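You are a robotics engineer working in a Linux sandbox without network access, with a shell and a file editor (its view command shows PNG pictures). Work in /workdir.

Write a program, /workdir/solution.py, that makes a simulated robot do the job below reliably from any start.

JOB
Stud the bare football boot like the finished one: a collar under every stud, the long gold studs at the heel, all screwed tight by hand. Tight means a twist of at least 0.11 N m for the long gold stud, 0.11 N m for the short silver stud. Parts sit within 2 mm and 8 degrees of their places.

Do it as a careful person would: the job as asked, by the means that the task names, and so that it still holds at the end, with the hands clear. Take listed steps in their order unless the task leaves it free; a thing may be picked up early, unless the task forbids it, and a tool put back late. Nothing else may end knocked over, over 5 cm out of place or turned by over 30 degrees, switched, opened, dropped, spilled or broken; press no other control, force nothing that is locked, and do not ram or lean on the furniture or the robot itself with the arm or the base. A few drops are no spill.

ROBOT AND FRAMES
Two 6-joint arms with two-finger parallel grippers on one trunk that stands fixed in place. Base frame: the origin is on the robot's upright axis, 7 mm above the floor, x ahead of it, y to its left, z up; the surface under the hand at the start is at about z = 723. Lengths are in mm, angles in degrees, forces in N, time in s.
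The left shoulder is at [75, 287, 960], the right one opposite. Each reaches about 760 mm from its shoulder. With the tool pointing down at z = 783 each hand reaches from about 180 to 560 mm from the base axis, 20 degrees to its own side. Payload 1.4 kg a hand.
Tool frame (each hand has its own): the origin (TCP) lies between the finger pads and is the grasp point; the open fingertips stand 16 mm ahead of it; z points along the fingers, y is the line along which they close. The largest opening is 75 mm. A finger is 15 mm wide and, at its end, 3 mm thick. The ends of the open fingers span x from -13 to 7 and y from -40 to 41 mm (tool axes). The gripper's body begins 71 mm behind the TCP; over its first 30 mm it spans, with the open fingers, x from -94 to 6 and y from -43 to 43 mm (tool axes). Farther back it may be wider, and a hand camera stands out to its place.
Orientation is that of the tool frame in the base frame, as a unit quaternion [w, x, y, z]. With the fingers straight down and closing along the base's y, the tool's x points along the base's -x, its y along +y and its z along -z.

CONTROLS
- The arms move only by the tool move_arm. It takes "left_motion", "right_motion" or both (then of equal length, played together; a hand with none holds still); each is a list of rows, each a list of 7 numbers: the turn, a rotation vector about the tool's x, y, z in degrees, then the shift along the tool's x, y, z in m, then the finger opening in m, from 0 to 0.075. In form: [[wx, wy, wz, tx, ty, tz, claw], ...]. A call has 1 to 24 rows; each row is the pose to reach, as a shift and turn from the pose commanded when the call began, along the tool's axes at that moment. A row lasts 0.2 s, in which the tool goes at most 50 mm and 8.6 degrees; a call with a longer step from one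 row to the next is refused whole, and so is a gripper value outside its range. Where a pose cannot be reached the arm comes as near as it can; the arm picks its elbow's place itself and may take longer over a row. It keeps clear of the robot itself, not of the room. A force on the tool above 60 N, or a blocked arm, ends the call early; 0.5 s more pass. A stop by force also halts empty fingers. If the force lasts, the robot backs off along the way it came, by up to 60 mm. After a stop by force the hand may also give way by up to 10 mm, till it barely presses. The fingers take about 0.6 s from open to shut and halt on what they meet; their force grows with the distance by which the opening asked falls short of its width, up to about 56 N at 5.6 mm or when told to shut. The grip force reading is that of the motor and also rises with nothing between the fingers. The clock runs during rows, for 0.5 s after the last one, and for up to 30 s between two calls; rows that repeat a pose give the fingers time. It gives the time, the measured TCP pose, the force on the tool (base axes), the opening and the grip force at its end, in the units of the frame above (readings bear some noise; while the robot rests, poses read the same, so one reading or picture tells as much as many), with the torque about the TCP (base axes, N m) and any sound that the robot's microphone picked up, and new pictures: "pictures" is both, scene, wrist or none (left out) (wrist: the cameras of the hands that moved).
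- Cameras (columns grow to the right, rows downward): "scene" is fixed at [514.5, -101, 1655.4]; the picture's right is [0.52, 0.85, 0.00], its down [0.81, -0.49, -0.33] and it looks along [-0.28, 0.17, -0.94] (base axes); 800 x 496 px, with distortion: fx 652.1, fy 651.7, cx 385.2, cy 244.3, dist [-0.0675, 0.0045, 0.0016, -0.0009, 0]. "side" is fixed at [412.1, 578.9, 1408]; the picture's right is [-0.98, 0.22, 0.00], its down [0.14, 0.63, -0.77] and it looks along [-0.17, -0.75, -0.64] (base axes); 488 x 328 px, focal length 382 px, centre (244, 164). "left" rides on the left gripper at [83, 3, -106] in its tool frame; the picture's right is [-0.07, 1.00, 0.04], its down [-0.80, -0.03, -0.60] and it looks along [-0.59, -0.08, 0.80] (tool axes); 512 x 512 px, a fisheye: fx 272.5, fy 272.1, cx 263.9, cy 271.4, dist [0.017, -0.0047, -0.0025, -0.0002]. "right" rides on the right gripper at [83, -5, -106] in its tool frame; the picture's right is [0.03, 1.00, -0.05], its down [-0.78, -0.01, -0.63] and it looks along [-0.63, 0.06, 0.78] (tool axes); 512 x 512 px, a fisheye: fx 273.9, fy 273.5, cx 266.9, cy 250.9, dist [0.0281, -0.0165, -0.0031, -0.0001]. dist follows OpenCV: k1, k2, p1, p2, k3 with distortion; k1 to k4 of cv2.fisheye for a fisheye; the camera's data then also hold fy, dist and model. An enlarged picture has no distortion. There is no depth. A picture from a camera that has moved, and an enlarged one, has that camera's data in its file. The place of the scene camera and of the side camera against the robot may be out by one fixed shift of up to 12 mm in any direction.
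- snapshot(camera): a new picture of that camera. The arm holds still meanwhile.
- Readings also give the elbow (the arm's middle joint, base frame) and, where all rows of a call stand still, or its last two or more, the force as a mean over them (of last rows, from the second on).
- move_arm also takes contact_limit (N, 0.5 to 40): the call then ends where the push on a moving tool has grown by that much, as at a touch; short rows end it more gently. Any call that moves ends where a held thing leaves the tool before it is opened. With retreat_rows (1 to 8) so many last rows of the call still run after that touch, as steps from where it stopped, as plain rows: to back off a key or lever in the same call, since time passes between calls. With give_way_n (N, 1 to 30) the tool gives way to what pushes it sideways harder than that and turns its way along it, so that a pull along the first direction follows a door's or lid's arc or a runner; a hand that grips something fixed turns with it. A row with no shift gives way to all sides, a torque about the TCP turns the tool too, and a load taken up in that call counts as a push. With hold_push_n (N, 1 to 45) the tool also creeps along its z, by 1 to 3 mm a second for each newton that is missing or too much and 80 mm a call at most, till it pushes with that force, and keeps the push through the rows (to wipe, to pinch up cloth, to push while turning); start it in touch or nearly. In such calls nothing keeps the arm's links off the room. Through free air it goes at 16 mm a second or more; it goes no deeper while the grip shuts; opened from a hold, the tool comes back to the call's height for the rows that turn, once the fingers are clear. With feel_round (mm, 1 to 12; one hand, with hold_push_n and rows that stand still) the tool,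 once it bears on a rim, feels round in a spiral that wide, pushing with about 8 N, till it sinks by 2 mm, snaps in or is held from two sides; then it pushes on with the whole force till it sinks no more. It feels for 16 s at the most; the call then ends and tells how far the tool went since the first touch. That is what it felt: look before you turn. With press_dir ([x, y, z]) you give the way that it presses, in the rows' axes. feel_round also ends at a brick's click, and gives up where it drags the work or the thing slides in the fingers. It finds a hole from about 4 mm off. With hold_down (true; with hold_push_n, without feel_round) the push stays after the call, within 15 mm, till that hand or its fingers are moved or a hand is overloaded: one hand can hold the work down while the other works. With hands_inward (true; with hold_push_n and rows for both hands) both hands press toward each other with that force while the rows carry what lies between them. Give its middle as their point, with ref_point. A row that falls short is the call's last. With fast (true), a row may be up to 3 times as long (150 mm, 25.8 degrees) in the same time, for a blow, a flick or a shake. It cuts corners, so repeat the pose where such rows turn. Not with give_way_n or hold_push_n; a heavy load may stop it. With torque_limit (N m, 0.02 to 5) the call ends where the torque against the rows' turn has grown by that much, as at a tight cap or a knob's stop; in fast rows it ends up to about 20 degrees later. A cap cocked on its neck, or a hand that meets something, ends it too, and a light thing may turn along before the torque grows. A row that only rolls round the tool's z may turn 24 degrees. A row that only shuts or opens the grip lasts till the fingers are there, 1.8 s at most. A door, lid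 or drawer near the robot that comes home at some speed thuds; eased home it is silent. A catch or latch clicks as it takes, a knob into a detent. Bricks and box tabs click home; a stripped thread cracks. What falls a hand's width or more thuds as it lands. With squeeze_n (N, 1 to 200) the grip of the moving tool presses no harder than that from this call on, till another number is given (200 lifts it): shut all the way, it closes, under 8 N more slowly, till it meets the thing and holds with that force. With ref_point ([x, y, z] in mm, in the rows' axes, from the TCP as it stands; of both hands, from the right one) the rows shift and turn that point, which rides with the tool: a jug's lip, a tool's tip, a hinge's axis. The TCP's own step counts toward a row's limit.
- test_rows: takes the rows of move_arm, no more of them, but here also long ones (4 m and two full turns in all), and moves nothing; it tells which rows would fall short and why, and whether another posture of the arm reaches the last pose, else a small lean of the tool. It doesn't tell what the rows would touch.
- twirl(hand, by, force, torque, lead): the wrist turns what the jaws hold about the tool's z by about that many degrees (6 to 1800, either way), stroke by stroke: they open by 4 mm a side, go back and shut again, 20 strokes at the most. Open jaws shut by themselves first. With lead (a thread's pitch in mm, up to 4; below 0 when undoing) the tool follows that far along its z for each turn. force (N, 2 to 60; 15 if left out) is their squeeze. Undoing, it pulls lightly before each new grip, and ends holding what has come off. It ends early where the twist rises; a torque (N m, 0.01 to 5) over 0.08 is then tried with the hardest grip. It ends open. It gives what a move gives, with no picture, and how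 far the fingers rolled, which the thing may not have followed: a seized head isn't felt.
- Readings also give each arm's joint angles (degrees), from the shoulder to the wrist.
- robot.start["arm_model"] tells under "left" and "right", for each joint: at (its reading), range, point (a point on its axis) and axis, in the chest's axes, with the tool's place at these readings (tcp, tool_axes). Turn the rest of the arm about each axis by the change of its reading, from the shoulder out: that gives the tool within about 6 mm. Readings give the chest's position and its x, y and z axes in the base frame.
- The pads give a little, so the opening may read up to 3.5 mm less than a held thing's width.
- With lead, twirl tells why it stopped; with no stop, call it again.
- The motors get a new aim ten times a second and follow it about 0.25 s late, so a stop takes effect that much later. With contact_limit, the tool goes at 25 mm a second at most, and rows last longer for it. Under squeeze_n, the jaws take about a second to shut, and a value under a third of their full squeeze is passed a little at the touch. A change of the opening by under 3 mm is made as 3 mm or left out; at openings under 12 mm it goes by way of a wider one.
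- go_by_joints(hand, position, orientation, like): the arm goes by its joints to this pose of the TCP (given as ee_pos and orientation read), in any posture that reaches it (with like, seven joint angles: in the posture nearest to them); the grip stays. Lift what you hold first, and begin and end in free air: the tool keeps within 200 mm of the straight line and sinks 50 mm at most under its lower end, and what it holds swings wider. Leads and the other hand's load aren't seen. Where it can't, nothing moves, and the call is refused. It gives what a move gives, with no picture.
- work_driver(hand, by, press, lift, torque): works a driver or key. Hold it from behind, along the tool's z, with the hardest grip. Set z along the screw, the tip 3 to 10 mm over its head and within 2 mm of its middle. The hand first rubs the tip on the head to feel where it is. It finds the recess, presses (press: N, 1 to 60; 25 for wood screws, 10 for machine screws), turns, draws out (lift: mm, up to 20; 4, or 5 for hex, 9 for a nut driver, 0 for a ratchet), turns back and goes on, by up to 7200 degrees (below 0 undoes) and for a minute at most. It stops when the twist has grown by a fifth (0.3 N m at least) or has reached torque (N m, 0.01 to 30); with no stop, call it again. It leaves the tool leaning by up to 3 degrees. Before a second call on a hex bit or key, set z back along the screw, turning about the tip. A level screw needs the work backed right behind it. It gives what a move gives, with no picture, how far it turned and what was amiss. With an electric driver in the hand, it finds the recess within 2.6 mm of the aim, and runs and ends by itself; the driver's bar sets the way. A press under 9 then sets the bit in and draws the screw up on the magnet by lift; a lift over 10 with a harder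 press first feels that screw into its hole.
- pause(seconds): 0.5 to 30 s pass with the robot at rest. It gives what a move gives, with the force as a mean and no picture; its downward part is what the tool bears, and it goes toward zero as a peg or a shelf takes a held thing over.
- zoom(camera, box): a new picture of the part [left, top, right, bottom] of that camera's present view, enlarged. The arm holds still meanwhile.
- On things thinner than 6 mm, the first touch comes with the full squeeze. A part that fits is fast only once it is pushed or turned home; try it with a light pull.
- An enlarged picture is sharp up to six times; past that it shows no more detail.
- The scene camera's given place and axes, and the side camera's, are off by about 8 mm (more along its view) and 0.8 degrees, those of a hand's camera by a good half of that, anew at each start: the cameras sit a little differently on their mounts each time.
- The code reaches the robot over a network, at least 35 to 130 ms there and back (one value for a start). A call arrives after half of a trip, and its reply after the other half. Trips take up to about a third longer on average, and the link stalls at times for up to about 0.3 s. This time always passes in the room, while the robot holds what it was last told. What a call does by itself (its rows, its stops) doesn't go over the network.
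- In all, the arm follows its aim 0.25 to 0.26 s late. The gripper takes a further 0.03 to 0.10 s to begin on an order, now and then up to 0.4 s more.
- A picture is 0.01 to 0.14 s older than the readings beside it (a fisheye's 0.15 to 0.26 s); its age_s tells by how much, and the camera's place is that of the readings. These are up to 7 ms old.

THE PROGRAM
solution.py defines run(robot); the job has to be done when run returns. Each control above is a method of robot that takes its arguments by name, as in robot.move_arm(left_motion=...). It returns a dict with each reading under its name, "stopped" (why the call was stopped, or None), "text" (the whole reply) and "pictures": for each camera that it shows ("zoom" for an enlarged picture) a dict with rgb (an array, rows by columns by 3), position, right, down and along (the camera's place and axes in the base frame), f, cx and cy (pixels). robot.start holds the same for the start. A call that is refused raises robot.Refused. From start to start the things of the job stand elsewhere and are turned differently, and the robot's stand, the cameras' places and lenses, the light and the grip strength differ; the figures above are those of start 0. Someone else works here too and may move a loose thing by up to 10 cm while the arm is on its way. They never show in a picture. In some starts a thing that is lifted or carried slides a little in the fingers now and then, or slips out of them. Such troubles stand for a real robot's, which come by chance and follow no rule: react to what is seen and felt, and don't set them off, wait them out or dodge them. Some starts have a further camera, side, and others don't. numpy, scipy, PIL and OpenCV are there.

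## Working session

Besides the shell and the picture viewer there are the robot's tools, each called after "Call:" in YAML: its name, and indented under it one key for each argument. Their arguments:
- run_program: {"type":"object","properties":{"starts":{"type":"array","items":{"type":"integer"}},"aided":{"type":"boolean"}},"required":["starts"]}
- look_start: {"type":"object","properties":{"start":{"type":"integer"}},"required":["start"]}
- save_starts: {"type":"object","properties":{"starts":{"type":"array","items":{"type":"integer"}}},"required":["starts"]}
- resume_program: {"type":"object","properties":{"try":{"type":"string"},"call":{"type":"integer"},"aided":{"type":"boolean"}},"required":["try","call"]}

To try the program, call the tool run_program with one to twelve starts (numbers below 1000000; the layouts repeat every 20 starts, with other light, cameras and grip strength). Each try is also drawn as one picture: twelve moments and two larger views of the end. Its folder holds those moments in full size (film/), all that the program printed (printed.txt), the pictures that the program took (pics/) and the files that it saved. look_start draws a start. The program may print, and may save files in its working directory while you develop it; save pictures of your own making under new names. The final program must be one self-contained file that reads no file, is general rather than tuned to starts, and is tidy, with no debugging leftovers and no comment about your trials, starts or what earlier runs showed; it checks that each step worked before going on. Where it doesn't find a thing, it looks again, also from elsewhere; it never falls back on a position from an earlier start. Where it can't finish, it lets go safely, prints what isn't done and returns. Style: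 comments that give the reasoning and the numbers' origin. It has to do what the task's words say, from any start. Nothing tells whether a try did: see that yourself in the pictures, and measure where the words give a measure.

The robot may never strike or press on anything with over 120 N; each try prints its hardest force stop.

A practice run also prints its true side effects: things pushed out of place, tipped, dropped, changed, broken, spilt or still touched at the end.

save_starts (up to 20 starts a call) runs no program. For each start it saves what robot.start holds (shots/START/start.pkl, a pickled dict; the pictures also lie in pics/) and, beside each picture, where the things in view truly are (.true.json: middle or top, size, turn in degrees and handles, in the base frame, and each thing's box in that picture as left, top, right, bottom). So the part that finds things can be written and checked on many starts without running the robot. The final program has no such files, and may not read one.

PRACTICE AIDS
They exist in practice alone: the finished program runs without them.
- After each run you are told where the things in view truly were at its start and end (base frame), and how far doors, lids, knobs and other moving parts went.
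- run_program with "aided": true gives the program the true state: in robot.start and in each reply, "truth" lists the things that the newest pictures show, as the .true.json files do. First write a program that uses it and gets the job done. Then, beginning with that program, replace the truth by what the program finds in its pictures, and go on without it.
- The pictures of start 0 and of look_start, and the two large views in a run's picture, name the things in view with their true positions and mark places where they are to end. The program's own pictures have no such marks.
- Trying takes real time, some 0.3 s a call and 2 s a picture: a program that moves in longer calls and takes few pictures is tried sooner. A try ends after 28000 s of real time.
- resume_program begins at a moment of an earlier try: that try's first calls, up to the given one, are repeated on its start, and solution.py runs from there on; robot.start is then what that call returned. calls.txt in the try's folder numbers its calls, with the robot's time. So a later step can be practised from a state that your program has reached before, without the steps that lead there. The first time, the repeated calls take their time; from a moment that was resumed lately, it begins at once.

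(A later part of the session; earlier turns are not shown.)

```bash
cd /workdir && cat dev/src/40_chain.py dev/src/45_calibration.py dev/src/50_arm.py
```

```text
# ---------------------------------------------------------------------------------------------
# The arms' kinematics
# ---------------------------------------------------------------------------------------------

JOINTS = [0, 1, 3, 4, 5, 6]  # the third of the seven readings belongs to no joint


class Chain:
    """An arm as its model and its readings describe it, in the base frame."""

    def __init__(self, model, chest):
        self.zero = np.array(model["at"])[JOINTS]
        self.low, self.high = np.array(model["range"])[JOINTS].T
        self.points = np.array(model["point"])[JOINTS] + chest
        self.axes = unit(np.array(model["axis"])[JOINTS])
        self.tool = pose(turn(turn_of(np.array(model["tool_axes"]).T)), np.array(model["tcp"]) + chest)
        # Each joint as a 4 x 4 twist, for which Rodrigues' formula holds as for a plain turn.
        self.twists = np.zeros((6, 4, 4))
        self.twists[:, :3, :3] = np.cross(np.eye(3), self.axes[:, None])
        self.twists[:, :3, 3] = np.cross(self.points, self.axes)

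    def links(self, angles):
        """The tool's pose, and a point on each joint's axis and that axis' direction."""
        turned = np.radians(angles - self.zero)[..., None, None]
        moves = np.eye(4) + np.sin(turned) * self.twists + (1 - np.cos(turned)) * (self.twists @ self.twists)
        for joint in range(1, 6):
            moves[..., joint, :, :] = moves[..., joint - 1, :, :] @ moves[..., joint, :, :]
        points = (axes_of(moves) @ self.points[..., None])[..., 0] + place_of(moves)
        return moves[..., 5, :, :] @ self.tool, points, (axes_of(moves) @ self.axes[..., None])[..., 0]

    def forward(self, angles):
        return self.links(angles)[0]

    def slopes(self, angles, point=(0, 0, 0)):
        """The tool's pose, and the step of a point of the tool for a degree of each joint (columns)."""
        tool, points, axes = self.links(angles)
        levers = np.radians(np.cross(axes, carry(tool, point)[..., None, :] - points))
        return tool, np.concatenate([levers, axes], axis=-1).swapaxes(-1, -2)

    def solve(self, goals):
        """The joint angles for tool poses, whatever the joints' ranges; NaN where there are none."""
        way = place_of(goals) - self.points[0]
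        angles = np.zeros(goals.shape[:-2] + (6,)) + [0, 45, 75, 30, 90, 0]  # elbow up, wrist straight
        angles[..., 0] = np.degrees(np.arctan2(way[..., 1], way[..., 0])) * self.axes[0, 2]
        weight = np.array([1, 1, 1, 4, 4, 4])  # a degree at the wrist moves the fingers by 4 mm
        for _ in range(18):
            tool, slopes = self.slopes(angles)
            error, slopes = step_between(tool, goals) * weight, slopes * weight[:, None]
            normal = slopes.swapaxes(-1, -2) @ slopes + 1e-3 * np.eye(6)
            step = np.linalg.solve(normal, slopes.swapaxes(-1, -2) @ error[..., None])[..., 0]
            step /= np.maximum(1, np.abs(step).max(-1, keepdims=True) / 25)
            angles = np.clip(angles + step, self.low - 5, self.high + 5)
        return np.where(norm(error)[..., None] < 0.02, angles, np.nan)

    def load(self, angles):
        """The torque of the arm's weight on each joint in N m. Rough masses do: it is only scaled."""
        tool, points, axes = self.links(angles)
        ends = np.concatenate([points, carry(tool, [-40, 0, -50])[..., None, :]], axis=-2)
        middles = (ends[..., :-1, :] + ends[..., 1:, :]) / 2
        borne = np.triu(np.ones((6, 6))) * [0, 1.5, 1.0, 0.5, 0.4, 0.75] * 9.81e-3
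        levers = borne @ middles - borne.sum(1)[:, None] * points
        return (np.cross(levers, -Z) * axes).sum(-1)


# ---------------------------------------------------------------------------------------------
# Calibration: where the board, the cameras and the fingers truly are
# ---------------------------------------------------------------------------------------------

HANDS = ("left", "right")
PAD_CORNER = np.array([5.5, 0, 15])  # the fingertips' corner on the camera's side: the grip frame's origin


class Calibration:
    """A Kalman filter over all that lies between the motors' readings and the pictures.

    Every sighting of a known mark improves it. What it cannot foresee (the gears' play) is kept
    as a slack of each joint that is forgotten as that joint moves on.
    """

    SLACK = np.array([0.09, 0.05, 0.06, 0.09, 0.12, 0.14])  # the scatter left in a fit of many views

    def __init__(self, start):
        chest = np.round(start["chest position"])  # the trunk is fixed; the fraction is noise
        self.chains = {hand: Chain(start["arm_model"][hand], chest) for hand in HANDS}
        self.mounts = {name: Picture(start["pictures"][name]).reported for name in (*HANDS, "scene")}
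        # Means and standard deviations; those of the cameras and joints follow the robot's description.
        priors = {"board": ([460, 0, 738, 0, 0, 0], [100, 100, 10, 0.4, 0.4, 20]), "scale": ([1], [0.03]),
                  "scene": ([0] * 6, [10, 10, 12, 0.8, 0.8, 0.8])}
        for hand in HANDS:
            self.mounts[hand] = inverse(self.chains[hand].tool) @ self.mounts[hand]
            priors[hand] = ([0] * 6, [4, 4, 4, 0.5, 0.5, 0.5])
            priors[hand, "foot"] = ([0] * 6, [1, 1, 1, 0.4, 0.4, 0.1])
            priors[hand, "zero"] = ([0] * 6, [2] * 6)
            priors[hand, "sag"] = ([0, 0.035, 0.04, 0.3, 0.15, 0], [0.01, 0.03, 0.05, 0.15, 0.15, 0.15])
            priors[hand, "slack"] = ([0] * 6, self.SLACK)
        ends = np.cumsum([len(mean) for mean, _ in priors.values()])
        self.index = {key: np.arange(end - len(priors[key][0]), end) for key, end in zip(priors, ends)}
        self.values, doubts = (np.concatenate(column).astype(float) for column in zip(*priors.values()))
        self.spread = np.diag(doubts ** 2)
        self.prior, self.lessons = (self.values.copy(), self.spread.copy()), []

    def get(self, key, values=None):
        return (self.values if values is None else values)[..., self.index[key]]

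    @property
    def scale(self):
        return self.get("scale")[0]

    def on_board(self, frame, values=None):
        """A pose of the base frame, in the board's frame."""
        local = inverse(nudge(pose(), self.get("board", values))) @ frame
        return pose(axes_of(local), place_of(local) / self.get("scale", values))

    def on_base(self, frame):
        return nudge(pose(), self.get("board")) @ pose(axes_of(frame), place_of(frame) * self.scale)

    def bend(self, hand, angles, values=None):
        """How far each joint truly stands beyond its reading."""
        return (self.get((hand, "zero"), values) + self.get((hand, "slack"), values)
                + self.get((hand, "sag"), values) * self.chains[hand].load(angles))

    def foot(self, hand, values=None):
        """How the whole arm is out of place, about its shoulder."""
        shoulder = self.chains[hand].points[0]
        return nudge(shift(shoulder), self.get((hand, "foot"), values)) @ shift(-shoulder)

    def on_tool(self, hand, angles, frame, values=None):
        """Where a frame that rides on the tool is at these joint angles."""
        tool = self.chains[hand].forward(angles + self.bend(hand, angles, values))
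        return self.on_board(self.foot(hand, values) @ tool @ frame, values)

    def grip(self, hand, angles, values=None):
        return self.on_tool(hand, angles, shift(PAD_CORNER), values)

    def solve(self, hand, grips):
        """The joint readings that give these grip frames."""
        angles = self.chains[hand].solve(inverse(self.foot(hand)) @ self.on_base(grips) @ shift(-PAD_CORNER))
        return angles - self.bend(hand, angles - self.bend(hand, angles))

    def camera(self, name, angles=None, values=None):
        mount = self.mounts[name] @ nudge(pose(), self.get(name, values))
        return self.on_tool(name, angles, mount, values) if name in HANDS else self.on_board(mount, values)

    def doubt(self, name, angles, point):
        """The standard deviation of a point's place, as seen from that camera."""
        probes = self.values + np.linalg.cholesky(self.spread).T * 1e-3
        seen = carry(inverse(self.camera(name, angles, probes)), point)
        return np.linalg.norm(seen - carry(inverse(self.camera(name, angles)), point)) * 1e3

    def moved(self, hand, travel):
        index, kept = self.index[hand, "slack"], np.exp(-np.abs(travel) / 2 - 0.02)
        self.values[index] *= kept
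        self.spread[index] *= kept[:, None]
        self.spread[:, index] *= kept
        self.spread[index, index] += self.SLACK ** 2 * (1 - kept ** 2)

    def loosen_board(self, distance):
        """Allows for the board having slid that far on the table."""
        index = self.index["board"][[0, 1, 5]]
        self.spread[index, index] += np.square([distance, distance, distance / 5])

    def learn(self, misfit):
        self.values, self.spread = refine(misfit, self.values, self.spread)
        if self.lessons is None:
            return
        # The first pictures are weighed at poor guesses, so all are weighed anew at the best one.
        self.lessons.append(misfit)
        best, (self.values, self.spread) = self.values, map(np.copy, self.prior)
        for lesson in self.lessons:
            for hand in HANDS:
                self.moved(hand, np.full(6, 90.0))
            self.values, self.spread = refine(lesson, self.values, self.spread, best, rounds=1)

    def learn_marks(self, name, angles, picture, points, pixels, errors):
        """Takes in that these points of the board show at these pixels, give or take the errors."""
        def misfit(rows):
            off = picture.pixels(points, self.camera(name, angles, rows)) - pixels
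            return (off / errors[:, None]).reshape(len(rows), -1)

        self.learn(misfit)
        picture.frame = self.camera(name, angles)

    def learn_fingers(self, hand, picture, points, pixels):
        """Takes in that these points of the grip frame show at these pixels of the hand's own camera."""
        def misfit(rows):
            eyes = shift(-PAD_CORNER) @ self.mounts[hand] @ nudge(pose(), self.get(hand, rows))
            return (picture.pixels(points, eyes) - pixels).reshape(len(rows), -1) / 0.4

        self.learn(misfit)

    def find_board(self, name, angles, picture, collars):
        """Finds the board wherever it lies, by the pattern of its orange collars (their middles)."""
        spots = picture.orange_spots()
        if len(spots) < 7:
            return False
        picture.frame = self.camera(name, angles)
        eye, rays, best = place_of(picture.frame), picture.rays(spots), (6.0, None)
        # Each guess turns the board and slides it till one collar lies on the ray of one spot.
        for yaw, collar in itertools.product(range(-48, 49, 3), collars):
            hits = eye + rays * ((collar[2] - eye[2]) / np.minimum(rays[:, 2:], -0.05))
            guesses = pose(about(Z, yaw), (hits - about(Z, yaw) @ collar) * [1, 1, 0])
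            sights = unit(carry(guesses, collars) - eye)
            guess = ((sights @ rays.T).max(2) > np.cos(0.05)).sum(1).argmax()
            sight = sights[guess]
            for tolerance in (0.05, 0.03, 0.02):  # radians; the camera may be turned by some degrees
                nearest = (sight @ rays.T).argmax(1)
                gaps = norm(sight - rays[nearest])
                paired = (gaps < tolerance) & ((sight @ rays.T).argmax(0)[nearest] == np.arange(len(sight)))
                if paired.sum() < 5:
                    break
                sight = Rotation.align_vectors(rays[nearest[paired]], sight[paired])[0].apply(sight)
            score = (1 - gaps[paired] / 0.04).sum()
            if score > best[0]:
                best = (score, guesses[guess], paired, nearest[paired])
        if best[1] is None:
            return False
        _, guess, paired, nearest = best
        self.values[self.index["board"]] = step_between(pose(), self.on_base(guess))
        self.loosen_board(30)
        self.learn_marks(name, angles, picture, collars[paired], spots[nearest], 2 * picture.grain(collars[paired]))
        return True


# ---------------------------------------------------------------------------------------------
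# Moving a soft arm exactly
# ---------------------------------------------------------------------------------------------


class Setback(Exception):
    """A step did not work out; the job looks again and tries anew."""


class Arm:
    """Drives one arm joint by joint, through the poses that move_arm takes.

    A joint sticks till its aim is some way ahead, so every aim leads by that joint's friction.
    When it breaks free it jumps by about half a degree, which is millimetres at the fingers;
    smaller steps are made by kicks that last one row. Both figures are tuned as the arm works.
    """

    PLAY = np.array([0.14, 0.04, 0.01, 0.06, 0.15, 0.15])  # how far a link trails its motor
    STIFFNESS = np.radians([80, 80, 80, 10, 10, 10])  # N m a degree
    KICK_GAIN = np.array([0.45, 0.55, 0.55, 0.4, 0.35, 0.5])  # degrees moved for a degree more of kick
    MARGIN = 4  # degrees kept from the ends of a joint's range, for the lead and the kicks

    def __init__(self, robot, hand, calibration):
        self.robot, self.hand, self.calibration = robot, hand, calibration
        self.chain = calibration.chains[hand]
        # One row for each way that a joint can go.
        self.friction = np.array([[0.48, 1.25, 1.05, 1.1, 0.85, 0.7]] * 2)
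        self.kick = np.array([[0.9, 1.9, 1.7, 1.45, 1.1, 1.0], [0.9, 1.5, 1.3, 1.35, 1.1, 1.0]])
        self.sides = np.ones(6)  # the way that each joint went last
        self.angles = self.chain.zero.copy()
        self.read(robot.start)
        self.aim, self.opening = self.measured, min(self.width, 75)

    def read(self, reply):
        """Joint angles come rounded to 0.1 degrees; the tool's pose sharpens them."""
        w, *vector = reply[self.hand + "_orientation"]
        self.measured = pose(Rotation.from_quat([*vector, w]).as_matrix(), reply[self.hand + "_ee_pos"])
        motors = np.array(reply[self.hand + "_joint angles"])[JOINTS]
        tool, slopes = self.chain.slopes(motors)
        weighted = slopes.T / np.square([0.12, 0.12, 0.12, 0.07, 0.07, 0.07])
        motors += np.linalg.solve(weighted @ slopes + np.eye(6) / 0.03 ** 2,
                                  weighted @ step_between(tool, self.measured))
        angles = motors - self.PLAY * self.sides
        self.calibration.moved(self.hand, angles - self.angles)
        self.angles, self.width, self.reply = angles, reply[self.hand + "_grip_width"], reply

    @property
    def grip(self):
        return self.calibration.grip(self.hand, self.angles)

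    @property
    def gap(self):
        """The opening in the board's millimetres."""
        return self.width / self.calibration.scale

    def fingers(self, detail=0):
        return [Thing(shapes[detail], self.grip @ shift(side * self.gap / 2 * Y)) for side, shapes in FINGERS.items()]

    def solve(self, grips, spare=0):
        """Joint angles for grip frames, with so many degrees to spare; NaN where there are none."""
        angles = self.calibration.solve(self.hand, grips)
        # Near a straight elbow or a folded wrist, small steps of the tool take large ones of the joints.
        low = self.chain.low + self.MARGIN + [0, 0, 24, 0, 12, 0] + spare
        high = self.chain.high - self.MARGIN - [0, 0, 20, 0, 12, 0] - spare
        return np.where(((angles > low) & (angles < high)).all(-1, keepdims=True), angles, np.nan)

    def slopes(self, point=(0, 0, 0), angles=None):
        """The step, in the board's axes, of a point of the grip frame for a degree of each joint."""
        angles = self.angles if angles is None else angles
        slopes = self.chain.slopes(angles + self.calibration.bend(self.hand, angles), PAD_CORNER + point)[1]
        back = axes_of(self.calibration.on_board(pose()))
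        return np.concatenate([back @ slopes[..., :3, :] / self.calibration.scale, back @ slopes[..., 3:, :]], -2)

    def by_side(self, table, sides):
        return np.where(sides > 0, table[1], table[0])

    def resting(self, angles):
        """An aim that moves nothing but keeps each motor against its link, so that it reads true."""
        middle, half = (self.friction[1] - self.friction[0]) / 2, self.friction.mean(0)
        return angles + middle + self.sides * (self.PLAY + 0.25 * half)

    def leaning(self, wrench, angles=None):
        """How far the aims must lie beyond the joints for the grip to exert a force and a torque."""
        torques = (np.asarray(wrench) * np.repeat([np.degrees(1e-3), 1], 3)) @ self.slopes(angles=angles)
        return torques / self.STIFFNESS

    def take_pose(self, tool):
        """Goes to a pose of the base frame. Rows count from the last aim, and this makes it known."""
        x, y, z, w = Rotation.from_matrix(axes_of(tool)).as_quat().tolist()
        reply = self.robot.go_by_joints(hand=self.hand, position=place_of(tool).tolist(), orientation=[w, x, y, z])
        self.read(reply)
        self.aim = self.measured if reply["stopped"] else tool

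    def send(self, aims, **options):
        """Plays joint aims, one a row. A step beyond a row's 50 mm or 8.6 degrees is divided."""
        tools = [self.aim]
        for tool in self.chain.forward(np.array(aims)):
            step = step_between(tools[-1], tool)
            parts = int(max(norm(step[:3]) / 48, norm(step[3:]) / 8.3)) + 1
            tools.extend(nudge(tools[-1], np.outer(np.arange(1, parts + 1) / parts, step)))
        for first in range(1, len(tools), 24):
            steps = inverse(self.aim) @ np.array(tools[first:first + 24])
            rows = np.c_[turn_of(axes_of(steps)), place_of(steps) / 1000, np.full(len(steps), self.opening / 1000)]
            reply = self.robot.move_arm(**{self.hand + "_motion": rows.tolist()}, **options)
            self.read(reply)
            if reply["stopped"]:
                self.aim = self.measured
                raise Setback(f"the {self.hand} arm was {reply['stopped']}")
            if "out of reach" in reply["text"]:
                self.aim = self.measured
                self.take_pose(self.measured)
                raise Setback(f"the {self.hand} arm fell short of its aim")
            self.aim = self.aim @ steps[-1]

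    def set_fingers(self, gap, squeeze=200):
        self.opening = float(np.clip(gap * self.calibration.scale, 0, 75))
        for _ in range(3):
            before = self.width
            self.send([self.resting(self.angles)] * 4, squeeze_n=squeeze)
            if abs(self.width - self.opening) < 1 or abs(self.width - before) < 0.3:
                break

    def follow(self, path, pace=1.0, wrench=None):
        """Goes through a list of joint angles, easing in and out; at pace 1, with 150 mm a second."""
        corners = np.vstack([self.angles, path])
        fine = np.vstack([corners[:1], *(np.linspace(a, b, 9)[1:] for a, b in zip(corners, corners[1:]))])
        tools = self.chain.forward(fine)
        steps = step_between(tools[:-1], tools[1:])
        rows = np.max([norm(steps[:, :3]) / 30, norm(steps[:, 3:]) / 6, np.abs(np.diff(fine, axis=0)).max(1) / 8], 0)
        clock = np.r_[0, np.cumsum(rows / pace + 1e-9)]
        calls = np.linspace(0, clock[-1], int(clock[-1] / 17) + 2)  # with the easing, 17 rows fill a call
        for begin, end in zip(calls, calls[1:]):
            speeds = np.convolve(np.ones(int(end - begin) + 1), np.ones(3))
            times = begin + (end - begin) * np.r_[0, np.cumsum(speeds)] / speeds.sum()
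            angles = np.column_stack([np.interp(times, clock, joint) for joint in fine.T])
            aims = []
            for row in range(1, len(angles)):
                trend = angles[min(row + 1, len(angles) - 1)] - angles[max(row - 2, 0)]
                self.sides = np.where(np.abs(trend) > 0.04, np.sign(trend), self.sides)
                lead = self.sides * (self.PLAY + self.by_side(self.friction, self.sides))
                aims.append(np.where(np.abs(trend) > 0.04, angles[row] + lead, self.resting(angles[row])))
            aims = np.array(aims + [aims[-1], self.resting(angles[-1])])
            if wrench is not None:
                aims += self.leaning(wrench, np.vstack([angles[1:], angles[-1], angles[-1]]))
            self.send(aims)
            if wrench is None:
                short = np.clip((angles[-1] - self.angles) * self.sides, -0.5, 0.5) * (np.abs(trend) > 0.3)
                self.friction[np.int32(self.sides > 0), range(6)] += 0.2 * short
                self.friction = np.clip(self.friction, 0.2, 2.2)

    def jog(self, step):
        """Moves the joints by a small step; those with none stay stuck where they are."""
        size = np.abs(step)
        if size.max() > 0.9:
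            self.follow([self.angles + step], 0.3)
            return
        before, self.sides = self.angles, np.where(size > 0, np.sign(step), self.sides)
        rest = self.resting(before + step / 2)
        kick = before + self.sides * (self.PLAY + self.by_side(self.kick, self.sides) + size / self.KICK_GAIN)
        self.send([np.where(size > 0, kick, rest), rest])
        short = np.clip(size - (self.angles - before) * self.sides, -0.3, 0.3)
        stuck = short > 0.75 * size
        self.kick[np.int32(self.sides > 0), range(6)] += (0.4 * short / self.KICK_GAIN + 0.06 * stuck) * (size > 0)
        self.kick = np.clip(self.kick, 0.4, 2.8)

    def best_step(self, error, slopes):
        """The joint step that best removes an error. Each joint that moves adds its own scatter
        (about 0.07 degrees and a quarter of its step), so as few move as will do."""
        best = (np.inf, None)
        noise = (slopes ** 2).sum(0)
        for moving in itertools.product((1, 0), repeat=6):
            used = slopes * moving
            step = np.linalg.solve(used.T @ used + np.diag(0.003 * noise + 1e-6), used.T @ error)
            scatter = np.square([0.12, 0.08, 0.07, 0.07, 0.08, 0.08]) + np.minimum(step ** 2 / 16, 0.04)
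            cost = np.square(used @ step - error).sum() + (noise * scatter) @ moving
            if any(moving) and cost < best[0]:
                best = (cost, step)
        return best[1]

    def miss(self, goal, tolerance, axes, rider):
        """How many tolerances a frame that rides on the grip is from its goal, and the joints' effect on that."""
        weight = np.kron(np.eye(2), axes.T) / np.array(tolerance)[:, None]
        return weight @ step_between(self.grip @ rider, goal), weight @ self.slopes(place_of(rider))

    def settle(self, goal, tolerance, axes=np.eye(3), rider=np.eye(4), tries=14):
        """Jogs till the rider is within the tolerances (along and about the axes) of its goal.
        Gives how many tolerances it is off."""
        for _ in range(tries):
            error, slopes = self.miss(goal, tolerance, axes, rider)
            if np.abs(error).max() <= 1:
                break
            self.jog(self.best_step(error, slopes))
        return np.abs(self.miss(goal, tolerance, axes, rider)[0]).max()

    def glide(self, goal, pace=0.3):
        """Takes the grip frame straight to a goal."""
        step = step_between(self.grip, goal)
        parts = int(max(norm(step[:3]) / 10, norm(step[3:]) / 5)) + 1
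        path = self.solve(nudge(self.grip, np.outer(np.arange(1, parts + 1) / parts, step)), spare=-2)
        if np.isnan(path).any():
            raise Setback(f"the {self.hand} arm cannot reach that far")
        self.follow(path, pace)
```

```bash
cd /workdir && cat dev/src/60_space.py dev/src/70_bench.py
```

```text
# ---------------------------------------------------------------------------------------------
# Keeping clear of things
# ---------------------------------------------------------------------------------------------


def box(xs, ys, zs, rounding=0.0):
    """An upright obstacle as one row: middle, half sizes, the radius of its upright edges."""
    bounds = np.array([xs, ys, zs], float)
    return np.r_[bounds.mean(1), np.ptp(bounds, axis=1) / 2 - [rounding, rounding, 0], rounding]


def post(point, radius, low, high):
    return np.r_[point[:2], (low + high) / 2, 0, 0, (high - low) / 2, radius]


def distances(points, boxes):
    """From each point to each box; below zero inside."""
    beyond = np.abs(points[..., None, :] - boxes[:, :3]) - boxes[:, 3:6]
    across = (np.hypot(np.maximum(beyond[..., 0], 0), np.maximum(beyond[..., 1], 0))
              + np.minimum(np.maximum(beyond[..., 0], beyond[..., 1]), 0) - boxes[:, 6])
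    return (np.hypot(np.maximum(across, 0), np.maximum(beyond[..., 2], 0))
            + np.minimum(np.maximum(across, beyond[..., 2]), 0))


BOARD = box((-140.5, 140.5), (-309.5, 309.5), (-40, 0), 8)
RACK = box((-95.5, -69.5), (-302, -37), (-40, 12))
TABLE = box((-260, 900), (-900, 900), (-300, TABLE_Z))
BOOT = np.array([box((35, 111), (-165, -17), (66, 146), 34), box((24, 122), (-247, -120), (90, 146), 46),
                 box((37, 109), (-274, -190), (106, 146), 35), *(post(at, 11.5, 140, at[2]) for at in SOCKETS),
                 box((19, 127), (-216, -28), (-40, 9), 16), post([73, -75], 26, 0, 90)])  # its stand comes last
FIXTURES = np.vstack([
    TABLE, BOARD, RACK, BOOT, BOOT + [0, 305, 0, 0, 0, 0, 0],
    *(post(socket, 9.2, 140, socket[2] + COLLAR.top + GOLD.top) for socket in FINISHED_SOCKETS),
    *(post(socket, 4.7, 140, socket[2] + BUSH.top) for socket in SOCKETS),
    *(post(peg, 7, 0, 11) for peg in PEGS),
    box((-2000, 2000), (-1200, -590), (-900, 2000)),  # the wall beside the table
    box((190, 900), (-900, 900), (300, 2000))])  # the cabinet over it
TRUNK = np.array([box((-300, 122), (-402, 402), (850, 920)), box((-300, 90), (-90, 90), (0, 2000))])  # base frame


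def hand_balls(gap):
    """Balls that cover the hand, in the grip frame: rows of x, y, z and radius."""
    balls = []
    # A finger's sections: how far back, its two edges and its thickness there.
    for z, near, far, thick in ((0, 0, -13.5, 3), (-6, 0.8, -19, 4), (-14, 1.8, -26, 5), (-24, 3, -35, 6),
                                (-37, 5, -47, 8), (-52, 9, -62, 14), (-61, 9, -78, 16), (-68, 9, -97, 18)):
        for x in np.linspace(near, far, int((near - far) / (5 - z / 4)) + 2):
            balls += [(x, side * (gap / 2 + y), z, 0) for side in (1, -1) for y in (0, thick)]
    balls += [(x, y, -100, 18) for x in (-87, -62, -37, -12) for y in (-36, -12, 12, 36)]  # the body
    balls += [(-50, 0, z, 34) for z in (-135, -165, -195)]  # its motor
    balls += [(x, 0, -133, 8) for x in range(0, 80, 12)] + [(87, 0, -133, 17)]  # the camera on its stalk
    balls = np.array(balls, float)
    balls[:, 3] += 0.025 * norm(balls[:, :3])  # the hand may lean by a degree and a half
    return balls


class Space:
    """The room that one arm has among the fixtures, the loose things and the other arm."""

    TRAVEL_ROOM = 16  # a moving arm strays up to 10 mm from its path

    def __init__(self, arm, other, things, gap, held=None):
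        self.arm, self.calibration = arm, arm.calibration
        boxes = [FIXTURES]
        for thing in things:
            for solid in thing.shape.solids:
                corners = carry(thing.frame, solid.ends.reshape(-1, 3))
                low, high = corners.min(0), corners.max(0)
                boxes.append(post((low + high) / 2, norm((corners - (low + high) / 2)[:, :2]).max(), low[2], high[2]))
        self.boxes = np.vstack(boxes).astype(np.float32)
        self.hand = hand_balls(gap * self.calibration.scale) / self.calibration.scale
        if held:
            self.hand = np.vstack([self.hand, *([*carry(held.frame, z * Z), 3] for z in (held.shape.bottom + 3, 3))])
        outer = hand_balls(other.width)[::4] / self.calibration.scale
        self.other = np.vstack([self.arm_balls(other, other.angles),
                                np.c_[carry(other.grip, outer[:, :3]), outer[:, 3] + 25]])

    def arm_balls(self, arm, angles):
        """Balls along the upper arm, the forearm and the wrist."""
        _, points, _ = arm.chain.links(angles + self.calibration.bend(arm.hand, angles))
        joints = carry(self.calibration.on_board(pose()), points / self.calibration.scale)
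        shares = [(1, 0.6), (2, 0), (2, 0.25), (2, 0.5), (2, 0.75), (3, 0), (4, 0), (5, 0)]
        middles = np.stack([joints[..., k, :] * (1 - part) + joints[..., min(k + 1, 5), :] * part
                            for k, part in shares], -2)
        return np.concatenate([middles, np.full(middles.shape[:-1] + (1,), 52.0)], -1)

    @staticmethod
    def room_among(points, radii, boxes):
        room = np.full(len(points), 60.0)
        low, high = points.min(1) - radii.max(), points.max(1) + radii.max()
        for row in boxes:
            half = row[3:6] + [row[6], row[6], 0]
            near = np.maximum(low - row[:3] - half, row[:3] - half - high).max(1) < room
            if near.any():
                room[near] = np.minimum(room[near], (distances(points[near], row[None])[..., 0] - radii).min(1))
        return room

    def hand_room(self, grips):
        """The gap between the hand and the nearest thing, for each of the grip frames."""
        return self.room_among(np.float32(carry(grips, self.hand[:, :3])), np.float32(self.hand[:, 3]), self.boxes)

    def room(self, angles):
        """The gap between the whole arm and the nearest thing, for each row of joint angles."""
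        room, real = np.full(len(angles), -np.inf), np.isfinite(angles[:, 0])
        if real.any():
            grips, limbs = self.calibration.grip(self.arm.hand, angles[real]), self.arm_balls(self.arm, angles[real])
            coarse = self.hand[(self.hand[:, 3] > 8) | (self.hand[:, 2] == 0)]
            points = np.concatenate([limbs[..., :3], carry(grips, coarse[:, :3])], 1)
            radii = np.r_[limbs[0, :, 3], coarse[:, 3]]
            on_base = carry(self.calibration.on_base(pose()), points * self.calibration.scale)
            to_other = norm(points[:, :, None] - self.other[:, :3]) - radii[:, None] - self.other[:, 3]
            to_own = norm(on_base[:, 5:] - self.arm.chain.points[1]) - radii[5:] - 70  # its own shoulder
            room[real] = np.min([self.hand_room(grips), self.room_among(limbs[..., :3], limbs[0, :, 3], FIXTURES),
                                 self.room_among(on_base[:, 1:], radii[1:] + 15, TRUNK),
                                 to_other.min((1, 2)) - 15, to_own.min(1)], 0)
        return room

    def passable(self, start, goal, needed):
        count = int(np.abs(goal - start) @ [9, 9, 7, 4, 4, 2] / 14) + 2  # mm a degree, so a test each 14 mm at most
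        return self.room(np.linspace(start, goal, count)).min() >= needed

    def route(self, goal, random):
        """Joint angles to go through to the goal: straight if that is clear, else by way of two
        random trees that grow from both ends till they meet."""
        start = self.arm.angles
        needed = min(self.TRAVEL_ROOM, self.room(np.array([start, goal])).min() - 1)
        if self.passable(start, goal, needed):
            return [goal]
        trees = [[[start]], [[goal]]]
        for attempt in range(1500):
            grown, facing = trees[attempt % 2], trees[1 - attempt % 2]
            guess = start + (goal - start) * random.random() + random.normal([0, -12, -5, 0, 0, 0], 10 + attempt / 20)
            guess = np.clip(guess, self.arm.chain.low + [6, 6, 30, 6, 20, 6], self.arm.chain.high - [6, 6, 25, 6, 20, 6])
            branch = min(grown, key=lambda path: norm(path[-1] - guess))
            guess = branch[-1] + (guess - branch[-1]) * min(1, 35 / norm(guess - branch[-1]))
            if not self.passable(branch[-1], guess, needed):
                continue
            grown.append(branch + [guess])
            partner = min(facing, key=lambda path: norm(path[-1] - guess))
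            if self.passable(guess, partner[-1], needed):
                path = (grown[-1] + partner[::-1])[::-1 if attempt % 2 else 1]
                for k in range(len(path) - 2, 0, -1):
                    if self.passable(path[k - 1], path[k + 1], needed):
                        del path[k]
                return path[1:]
        raise Setback(f"no clear way was found for the {self.arm.hand} arm")

    def way_out(self, grips):
        """For each grip frame, the best short straight shift that gets the hand into the open, and
        the room that it has there."""
        best, shifts = np.full(len(grips), -np.inf), np.zeros((len(grips), 3))
        tight = np.minimum(self.hand_room(grips), 3) - 0.5
        for back, out in ((0, 0), (1, 0), (0, 1), (0, 2.5)):
            open_ = np.nonzero(best < self.TRAVEL_ROOM)[0]
            way = 36 * unit(Z - back * grips[open_, :3, 2] - out * X)
            room = self.room(self.arm.solve(shift(way) @ grips[open_]))
            for share in (0.15, 0.5):
                room[self.hand_room(shift(share * way) @ grips[open_]) < tight[open_] + 4 * share] = -np.inf
            better = room > best[open_]
            best[open_[better]], shifts[open_[better]] = room[better], way[better]
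            if (best >= self.TRAVEL_ROOM).all():
                break
        return shifts, best


# ---------------------------------------------------------------------------------------------
# The bench: both arms, the cameras and what is known of the things
# ---------------------------------------------------------------------------------------------

FOLDED = np.array([0.0, -28, 110, 68, 90, 0])  # the hand drawn in, 15 cm above the boots
SOLES = [Thing(Shape("boot", [block((45, 101), (-250, -35), (112, 143))]), shift(y * Y)) for y in (0, 305)]
FINISHED_STUDS = [Thing(GOLD if socket[1] > 200 else SILVER, shift(socket + COLLAR.top * Z))
                  for socket in FINISHED_SOCKETS]
FINGER_ROOTS = Shape("finger", [block((-60, 3), (-60, 60), (-40, -17))])


def attitude(yaw, tilt):
    """The hand's axes: heading that way on the board, with the fingers swung forward from straight
    down by the tilt. Its camera then looks level at a tilt of 52 degrees, and straight down at -38."""
    return about(Z, yaw) @ about(Y, 180 - np.asarray(tilt))


def grid(*ranges):
    return [values.ravel() for values in np.meshgrid(*ranges, indexing="ij")]


class Bench:
    def __init__(self, robot):
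        self.robot, self.random = robot, np.random.default_rng(0)
        self.calibration = Calibration(robot.start)
        self.arms = {hand: Arm(robot, hand, self.calibration) for hand in HANDS}
        self.lenses = {name: Picture(robot.start["pictures"][name]) for name in (*HANDS, "scene")}
        self.fixed_marks = ([Thing(COLLAR, shift(at)) for at in FINISHED_SOCKETS]
                            + [Thing(BUSH, shift(at)) for at in SOCKETS]
                            + [Thing(RACK_HOLE, shift(at)) for at in RACK_HOLES])
        self.things = [Thing(COLLAR, shift(at)) for at in PEGS]  # the loose parts, as last seen
        self.held = None  # the part in the working hand, in its grip frame
        self.working, self.surveyed = None, []

    # Looking

    def angles_of(self, name):
        return self.arms[name].angles if name in HANDS else None

    def lens(self, name):
        """The camera's whole view as it stands now, to tell where things will show."""
        self.lenses[name].frame = self.calibration.camera(name, self.angles_of(name))
        return self.lenses[name]

    def picture(self, name, point=None, radius=0):
        """A new picture: the whole view, or one enlarged to so many millimetres round a point."""
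        lens = self.lens(name)
        if point is None:
            picture = Picture(self.robot.snapshot(camera=name)["pictures"][name])
        else:
            half = lens.size * np.clip(radius * lens.grain(point) / lens.size[1], 1 / 12, 0.4)
            middle = np.clip(lens.pixels(point), half, lens.size - half)
            window = np.rint(np.r_[middle - half, middle + half]).astype(int).tolist()
            picture = Picture(self.robot.zoom(camera=name, box=window)["pictures"]["zoom"])
        picture.frame = lens.frame
        picture.screens = SOLES + FINISHED_STUDS + [finger for arm in self.arms.values() for finger in arm.fingers()]
        return picture

    def collars(self):
        return [thing for thing in self.things if thing.shape is COLLAR]

    def take_bearings(self, name, picture):
        """Corrects the calibration by the known marks in a picture; gives how many were seen."""
        angles, screens, seen = self.angles_of(name), picture.screens, []
        parts = self.things + ([Thing(self.held.shape, self.working.grip @ self.held.frame)] if self.held else [])
        for mark in self.fixed_marks + self.collars():
            if (np.abs(picture.pixels(mark.middle) / picture.size - 0.5) < 0.5).all():
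                picture.screens = screens + [part for part in parts if part is not mark]
                pixel = picture.sight(mark, min(8, 1.5 + 3 * self.calibration.doubt(name, angles, mark.middle)))
                if pixel is not None:
                    seen.append((mark.middle, pixel, 0.07 if mark in self.fixed_marks else 0.15))
        picture.screens = screens
        if seen:
            points, pixels, errors = map(np.array, zip(*seen))
            errors = np.hypot(0.2, errors * picture.grain(points))
            self.calibration.learn_marks(name, angles, picture, points, pixels, errors)
        return len(seen)

    def find_board(self, name):
        picture = self.picture(name)
        orange = np.array([thing.middle for thing in self.fixed_marks + self.things if thing.shape is COLLAR])
        return (self.calibration.find_board(name, self.angles_of(name), picture, orange)
                and self.take_bearings(name, picture) >= 6)

    # Getting about

    def other(self, arm):
        return self.arms["left" if arm.hand == "right" else "right"]

    def space(self, arm, gap=None, ignoring=()):
        things = [thing for thing in self.things if thing not in ignoring]
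        held = self.held if arm is self.working else None
        return Space(arm, self.other(arm), things, arm.gap if gap is None else gap, held)

    def travel(self, arm, angles):
        arm.follow(self.space(arm).route(angles, self.random))

    def park(self, arm):
        """Folds the arm and swings it outward, as far as the wall leaves room."""
        places = FOLDED + np.outer([-50, -35, -20, -10, 0], np.eye(6)[0])
        self.travel(arm, places[np.minimum(self.space(arm).room(places), 40).argmax()])

    def take_up(self, arm):
        """Makes this the arm that works; the other one keeps out of its way."""
        if self.working is not arm:
            self.park(self.other(arm))
            self.working = arm
        if arm not in self.surveyed:
            self.survey(arm)

    def heading(self, arm, points):
        """The direction from the arm's shoulder to the points, as a yaw."""
        way = points - place_of(self.calibration.on_board(shift(arm.chain.points[0])))
        return np.degrees(np.arctan2(way[..., 1], way[..., 0]))

    def begin(self):
        """Draws both hands out of the scene camera's view and finds the board."""
        for arm in self.arms.values():
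            if arm.measured[2, 3] < 980:  # beside the boots: straight up first
                arm.follow([arm.chain.solve(shift([-15, 0, 80]) @ arm.measured)], 0.6)
            arm.take_pose(arm.chain.forward(FOLDED))
        for arm in self.arms.values():
            arm.send([FOLDED] * 3)
        if self.find_board("scene"):
            return
        for swing, arm in itertools.product((20, 35, 0), self.arms.values()):
            arm.follow([FOLDED + [swing, 22, -18, 12, 0, 0]])
            found = self.find_board(arm.hand)
            arm.follow([FOLDED])
            if found:
                return
        raise Setback("the board with the boots was not found")

    def survey(self, arm):
        """Calibrates an arm: looks at the board from the postures that it is least sure of."""
        places = self.random.uniform([-220, -300, 190], [60, 250, 300], (1500, 3))
        yaws = self.heading(arm, places) + self.random.uniform(-85, 85, len(places))
        grips = pose(attitude(yaws, self.random.uniform(-30, 45, len(places))), places)
        orange = np.array([thing.middle for thing in self.fixed_marks + self.things if thing.shape is COLLAR])
        views = fingers = 0
        for attempt in range(16):
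            postures = arm.solve(grips, spare=4)
            postures = postures[self.space(arm).room(postures) > (40 if views < 2 else 25)]
            cameras = self.calibration.camera(arm.hand, postures)
            in_view = (unit(carry(inverse(cameras), orange)) @ unit(np.array([0, -0.2, 1])) > 0.74).sum(1)
            postures = postures[in_view >= min(10, np.sort(in_view)[-20:][0])]
            postures = self.random.permutation(postures)[:25]
            ahead = carry(self.calibration.grip(arm.hand, postures), 60 * Z)
            doubts = [self.calibration.doubt(arm.hand, *view) for view in zip(postures, ahead)]
            arm.opening = (64, 22)[attempt % 2]
            self.travel(arm, postures[np.argmax(doubts)])
            if max(doubts) > 2.5:
                views += self.find_board(arm.hand)
            else:
                views += self.take_bearings(arm.hand, self.picture(arm.hand)) >= 6
            if fingers < 4:
                fingers += self.see_fingertips(arm)
            if views >= 8 and fingers >= 4:
                self.surveyed.append(arm)
                return
        raise Setback(f"the {arm.hand} hand's camera did not make out the board and its fingertips")

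    def see_fingertips(self, arm):
        """Measures where the hand's camera sits against its fingertips."""
        picture = self.picture(arm.hand, carry(arm.grip, -6 * Z), arm.gap / 2 + 18)
        picture.screens = [Thing(FINGER_ROOTS, arm.grip)]
        tips = arm.fingers(detail=1)
        corners = np.array([place_of(tip.frame) for tip in tips])
        seen = [picture.sight(tip, 12) for tip in tips]
        if any(pixel is None for pixel in seen):
            return False
        moves = np.array([pixel - picture.pixels(tip.middle) for pixel, tip in zip(seen, tips)])
        points = np.outer(list(FINGERS), Y) * arm.width / 2
        self.calibration.learn_fingers(arm.hand, picture, points, picture.pixels(corners) + moves)
        return True
```

```bash
cd /workdir && cat dev/e6.py dev/e7.py dev/rec.py dev/replay.py dev/u2.py dev/build.py dev/mont.py; ls runs/009_start2 runs/009_start2/pics | head -80
```

```text
def show_cal(b,arm):
    P('scale',b.calibration.scale*100,'board',b.calibration.get('board'),'eye',b.calibration.get(arm.hand),'fr',arm.friction.ravel(),'kick',arm.kick.ravel())
def bear(b,arm,point=None,r=0,tag=''):
    g=arm.grip;p=b.picture(arm.hand,point,r);n=b.take_bearings(arm.hand,p);P('  bear',tag,n,step_between(g,arm.grip));return p
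def best_grasp(b,arm,point,tilts,ignoring,gap,pref=45,spare=2):
    yaw,tilt=grid(np.arange(-70,71,10.),tilts);G=pose(attitude(b.heading(arm,point)+yaw,tilt),point);sp=b.space(arm,gap,ignoring)
    sp.hand=sp.hand[sp.hand[:,2]<-10]
    room=sp.room(arm.solve(G,spare));k=np.argmax(np.minimum(room,6)*10-abs(tilt-pref)*.5-abs(yaw)*.05);P('grasp',yaw[k],tilt[k],room[k]);return G[k]
def settle(b,arm,*a,**k):
    n=len(REC.log);e=arm.settle(*a,**k);P('  settle',len(REC.log)-n,e)
def heading_axes(G): y=unit(G[:3,1]*[1,1,0]);return np.c_[np.cross(y,Z),y,Z]
def pick(b,arm,t,z,gap):
    G=best_grasp(b,arm,carry(t.frame,z*Z),np.arange(30,51,2.),[t],gap,42);arm.opening=gap
    b.travel(arm,arm.solve(shift(40*Z)@G));bear(b,arm)
    arm.glide(shift(10*Z)@G);bear(b,arm);p=bear(b,arm,t.middle+5*Z)
    if t.shape is not COLLAR:
        sc,t2,mv=p.best_match([Thing(t.shape,t.frame@pose(about(Z,a))) for a in range(0,60,10)],3);P('match',sc,mv);t.frame=t2.frame
    f,sh=fit_pose([p],t,[1,1,1,2,2,20]);P('fit',sh,step_between(t.frame,f.frame))
    arm.glide(shift(1.5*Z)@G,.15);settle(b,arm,G,[.5,.7,.4,2,2,3],heading_axes(G))
    bear(b,arm);p=bear(b,arm,t.middle);f,sh=fit_pose([p],t,[1,1,1,2,2,20]);P('fit',sh,step_between(t.frame,f.frame))
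    settle(b,arm,G,[.5,.7,.4,2,2,3],heading_axes(G))
    g=arm.grip;arm.set_fingers(0,25);P('closed',arm.gap,arm.reply[arm.hand+'_grip_force'],step_between(g,arm.grip))
    bear(b,arm);p=b.picture(arm.hand,t.middle);f,sh=fit_pose([p],t,[1,1,1,4,4,20]);P('fit',sh,step_between(t.frame,f.frame))
    b.things.remove(t);b.held=Thing(t.shape,inverse(arm.grip)@f.frame)
    arm.glide(shift(40*Z)@arm.grip,.2);inhand(b,arm)
def inhand(b,arm,p=None):
    t=Thing(b.held.shape,arm.grip@b.held.frame);p=p or b.picture(arm.hand,t.middle);f,sh=fit_pose([p],t,[1,1,1,4,4,20],(2,1,.6,.3,.2));A=heading_axes(arm.grip)
    P('inhand',sh,(step_between(t.frame,f.frame).reshape(2,3)@A).ravel(),'at',(place_of(f.frame)-place_of(arm.grip))@A,'gap',arm.gap);b.held.frame=inverse(arm.grip)@f.frame
def place(b,arm,foot,hover,sink):
    G=best_grasp(b,arm,foot+12*Z,np.array([42.]),[],arm.gap)
    up=(G@b.held.frame)[:3,2];G=pose(turn(np.degrees(np.cross(up,Z)))@axes_of(G),place_of(G))
    rider=lambda:b.held.frame@shift(b.held.shape.bottom*Z)
    goal=pose(axes_of(G@rider()),foot);G=goal@inverse(rider())
    b.travel(arm,arm.solve(shift(40*Z)@G));bear(b,arm)
    w=-unit(arm.slopes(place_of(rider()),arm.solve(G))[:3,1]);x=unit(np.cross(G[:3,1],w));A=np.c_[x,np.cross(w,x),w];P('way',w)
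    arm.glide(shift((hover+2)*w)@G,.2)
    for k in range(4):
        bear(b,arm);p=bear(b,arm,foot+hover*Z);inhand(b,arm,p);e=(place_of(arm.grip@rider())-foot)@A;P(' off',e)
        if k and norm(e[:2])<.35: break
        settle(b,arm,pose(axes_of(G@rider()),foot+hover*w),[.25,.25,2,2,2,5],A,rider())
    arm.follow([arm.angles+np.eye(6)[1]*(e[2]+sink+3)/norm(arm.slopes()[:3,1])],.1);P(' down',(place_of(arm.grip@rider())-foot)@A,arm.reply['text'][-60:])
    bear(b,arm);inhand(b,arm,b.picture(arm.hand,foot+4*Z));P(' down',(place_of(arm.grip@rider())-foot)@A);return A
def tru(b,name,near):
    r=b.robot.snapshot(camera='scene');c=place_of(b.calibration.on_base(shift(near)))
    P('TRUTH',min([t for t in r['truth'] if name in t['name']],key=lambda t:norm(t['centre']-c)))
def main(robot):
    b=Bench(robot);b.begin();arm=b.arms['right'];show_cal(b,arm);b.take_up(arm);show_cal(b,arm);b.calibration.lessons=None
    S=SOCKETS[4]
    pick(b,arm,b.things[0],.9,32)
    place(b,arm,S+BUSH.top*Z,5,4)
    arm.set_fingers(32);b.held=None;c=Thing(COLLAR,shift(S));p=b.picture(arm.hand,c.middle);f,sh=fit_pose([p],c,[1,1,1,4,4,1]);P('collar',sh,step_between(c.frame,f.frame));b.things.append(c)
    arm.glide(shift(40*Z)@arm.grip,.2);tru(b,'collar',S);show_cal(b,arm)
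    C=[place_of(b.calibration.on_board(shift(t['centre']))) for t in robot.start['truth'] if 'silver' in t['name']];c=max(C,key=lambda c:c[2])
    t=Thing(SILVER,shift(RACK_HOLES[norm(RACK_HOLES-c).argmin()]));b.things.append(t)
    pick(b,arm,t,2,28)
    A=place(b,arm,S+BUSH.top*Z,9,3)
    tru(b,'silver',S)
    for stroke in range(10):
        top=S+Z*place_of(arm.grip)[2]-Z*S[2];h=b.heading(arm,S)
        G=arm.grip;n=6 if stroke==0 else 12
        path=arm.solve(shift(top)@pose(about(Z,-10.*np.arange(1,n+1)))@shift(-top)@G)
        arm.follow(path,.7,wrench=[0,0,-3,0,0,0]);P('turned',place_of(arm.grip)-S,arm.gap,step_between(b.calibration.grip(arm.hand,path[-1]),arm.grip),arm.reply[arm.hand+'_moment'],[l for l in arm.reply['text'].split('\n') if not l.startswith(('time','left','right','chest'))])
        bear(b,arm)
        if b.held: inhand(b,arm);t.frame=arm.grip@b.held.frame;b.held=None;b.things.append(t)
        arm.set_fingers(30);p=bear(b,arm,S+12*Z)
        sc,t2,mv=p.best_match([Thing(t.shape,pose(about(Z,a),[*S[:2],t.frame[2,3]])) for a in range(0,60,6)],3)
        f,sh=fit_pose([p],p.slid(t2,mv,heading_axes(arm.grip)[:,0]),[.5,.5,1,4,4,20]);t.frame=f.frame;P('STUD',sc,sh,step_between(shift(S+COLLAR.top*Z),f.frame))
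        z=max(t.frame[2,3]+1.5,S[2]+COLLAR.top+2.5)
        Gs=pose(attitude(h+np.arange(-50,61,10.),42),[*S[:2],z]);arm.follow(arm.solve(shift(3*Z)@Gs),.8);P('back',step_between(Gs[-1],arm.grip))
        bear(b,arm);settle(b,arm,Gs[-1],[1,.8,.7,2,2,3],heading_axes(Gs[-1]));arm.set_fingers(0,20);P('closed',arm.gap)
    arm.set_fingers(30);arm.glide(shift(40*Z)@arm.grip,.2);show_cal(b,arm)
def main(robot):
    b=Bench(robot);b.begin();arm=b.arms['right'];b.park(b.arms['left']);rng=b.random;out=[]
    while len(out)<260:
        y=rng.uniform(-480,250);z=rng.uniform(735,1000);R=attitude(np.degrees(np.arctan2(y+300,300))+rng.uniform(-105,105),rng.uniform(-40,65))
        T=pose(R,np.c_[np.arange(420,130,-13.),np.full(23,y),np.full(23,z)]);q=arm.chain.solve(T);ok=((q>arm.chain.low+2)&(q<arm.chain.high-2)).all(1)
        T=T[ok]
        if len(T)<8: continue
        D=inverse(arm.aim)@T;rows=np.c_[turn_of(axes_of(D)),place_of(D)/1000,np.full(len(D),.03)]
        r=robot.test_rows(right_motion=rows.tolist());out.append((T,q[ok],r['text']))
    pickle.dump(out,open('keep.pkl','wb'))
import pickle, traceback
np.set_printoptions(precision=2,suppress=True,linewidth=170)
class Rec:
    def __init__(s,r): s.r=r;s.start=r.start;s.Refused=r.Refused;s.log=[];s.n=0;s.keep('start',{},r.start)
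    def keep(s,name,kw,o):
        d=dict(o);d['pictures']={k:{a:b for a,b in p.items() if a!='rgb'} for k,p in (o.get('pictures') or {}).items()}
        s.log.append((name,kw,d,s.n));s.n+=bool(d['pictures'])
    def __getattr__(s,name):
        def f(**kw):
            try: o=getattr(s.r,name)(**kw)
            except s.Refused as e: s.log.append((name,kw,str(e),s.n));raise
            s.keep(name,kw,o);return o
        return f
    def save(s):
        if not vars(s.r).get('fake',0): pickle.dump(s.log,open('log.pkl','wb'));open('trace.txt','w').write('\n'.join(TRACE)+'\n')
TRACE=[]
def P(*a):
    t='[%d] '%(len(REC.log)-1)+' '.join('%.2f'%x if isinstance(x,(float,np.floating)) else str(x) for x in a);TRACE.append(t)
    if vars(REC.r).get('fake',0)>1: print(t)
def run(robot):
    global REC
    REC=Rec(robot)
    try: main(REC)
    except Exception:
        if vars(robot).get('fake',0): raise
        print(traceback.format_exc()[-700:])
    finally: REC.save()
from u2 import *
class End(Exception): pass
class Fake:
    class Refused(Exception): pass
    def __init__(s,d,upto=10**9,fake=1):
        s.d=d;s.log=pickle.load(open(d+'/log.pkl','rb'))[:upto+1];s.k=0;s.fake=fake;s.start=s.get(0)
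    def get(s,k):
        name,kw,o,n=s.log[k]
        if isinstance(o,str): raise s.Refused(o)
        o=dict(o);o['pictures']={c:dict(p,rgb=cv2.imread(f'{s.d}/pics/{k:03d}_{c}.png')[:,:,::-1]) for c,p in o['pictures'].items()};return o
    def __getattr__(s,name):
        def f(**kw):
            s.k+=1
            if s.k>=len(s.log): raise End()
            if s.log[s.k][0]!=name: raise End(f'diverged at {s.k}: {name} vs {s.log[s.k][0]}')
            return s.get(s.k)
        return f
def replay(d,upto=10**9,fake=1,src=None):
    """runs the program on a recorded try; returns (globals, {function name: locals}) at the point where it stops"""
    g={};exec(compile(open(src or (d+'/solution.py' if os.path.exists(d+'/solution.py') else '/workdir/solution.py')).read(),'sol','exec'),g);L={}
    try: g['run'](Fake(d,upto,fake))
    except Exception as e:
        if not isinstance(e,End): import traceback;traceback.print_exc()
        elif e.args: print(e)
        tb=e.__traceback__
        while tb: L[tb.tb_frame.f_code.co_name]=dict(tb.tb_frame.f_locals);tb=tb.tb_next
    return g,L
from lib import *
import pickle,json,glob,time,sys,os
np.set_printoptions(precision=2,suppress=True,linewidth=170)
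def data(f):
    p=json.load(open(f[:-4]+'.json'));p['rgb']=cv2.imread(f)[:,:,::-1].copy();return p
def start(s): return pickle.load(open(f'/workdir/shots/{s}/start.pkl','rb'))
def truth(s):
    T={}
    for f in glob.glob(f'/workdir/shots/{s%20}/pics/*.true.json'):
        for t in json.load(open(f))['things']: T[(t['name'],tuple(t['centre']))]=t
    return list(T.values())
def board(s):
    T=truth(s);g=lambda n:[t for t in T if t['name'].startswith(n)]
    b=g('boot work')[0];d=np.array(g('finished')[0]['centre'])-g('bare')[0]['centre']
    return np.array([*b['centre'][:2],g('bare')[0]['foot_top_z'][0],0,0,np.degrees(np.arctan2(d[1],d[0]))-90]),b['size'][0]/620
def draw(p,things,half=None,size=512,centre=None):
    c=p.pixels(things[0].middle if centre is None else centre) if half else p.size/2;h=half*p.grain(things[0].middle if centre is None else centre) if half else p.size.max()/2;k=size/2/h
    im=cv2.warpAffine(p.rgb,np.c_[k*np.eye(2),size/2-k*c],(size,size),flags=cv2.INTER_CUBIC);im=np.uint8(255*(np.clip(im,0,255)/255)**.75)[:,:,::-1].copy()
    for t in things:
        for u in p.outline(t,2)[1]: cv2.circle(im,tuple(np.int32(((u-c)*k+size/2)*16)),12,(255,0,255),-1,cv2.LINE_AA,4)
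    return im
def show(ims,cols=3,f='/tmp/m.png'):
    ims=list(ims);ims+=[ims[0]*0]*(-len(ims)%cols);cv2.imwrite(f,np.vstack([np.hstack(ims[i:i+cols]) for i in range(0,len(ims),cols)]))
import sys,glob
# usage: build.py [extra files...] -> solution.py ; always writes dev/lib.py (src only)
src=''.join(open(f).read() for f in sorted(glob.glob('/workdir/dev/src/*.py')))
open('/workdir/dev/lib.py','w').write(src)
if sys.argv[1:]!=['lib']:
    open('/workdir/solution.py','w').write((src+''.join(open(f).read() for f in sys.argv[1:])).rstrip()+'\n')
#!/usr/bin/env python3
import sys
from PIL import Image, ImageDraw
def mont(files,out,cols=3,size=512):
    ims=[Image.open(f).convert('RGB') for f in files]
    rows=(len(ims)+cols-1)//cols
    M=Image.new('RGB',(cols*size,rows*size))
    for i,(f,im) in enumerate(zip(files,ims)):
        s=size/max(im.size); im=im.resize((int(im.size[0]*s),int(im.size[1]*s)),Image.LANCZOS)
        ImageDraw.Draw(im).text((3,3),'/'.join(f.split('/')[-3:]).replace('/pics',''),fill=(255,255,0))
        M.paste(im,((i%cols)*size,(i//cols)*size))
    M.save(out)
if __name__=='__main__':
    mont(sys.argv[3:],'/tmp/m.png',int(sys.argv[1]),int(sys.argv[2]))
runs/009_start2:
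calls.txt
film
film.png
log.pkl
pics
printed.txt
solution.py
trace.txt

runs/009_start2/pics:
000_left.json
000_left.png
000_right.json
000_right.png
000_scene.json
000_scene.png
000_side.json
000_side.png
005_scene.json
005_scene.png
009_right.json
009_right.png
010_zoom.json
010_zoom.png
012_right.json
012_right.png
014_zoom.json
014_zoom.png
016_right.json
016_right.png
017_zoom.json
017_zoom.png
020_right.json
020_right.png
021_zoom.json
021_zoom.png
024_right.json
024_right.png
026_right.json
026_right.png
029_right.json
029_right.png
031_right.json
031_right.png
034_right.json
034_right.png
036_right.json
036_right.png
037_zoom.json
037_zoom.png
041_right.json
041_right.png
042_zoom.json
042_zoom.png
051_right.json
051_right.png
052_zoom.json
052_zoom.png
055_zoom.json
055_zoom.png
059_right.json
059_right.png
061_right.json
061_right.png
062_zoom.json
062_zoom.png
079_right.json
079_right.png
080_zoom.json
080_zoom.png
084_right.json
084_right.png
085_zoom.json
085_zoom.png
098_right.json
098_right.png
099_zoom.json
099_zoom.png
104_right.json
```

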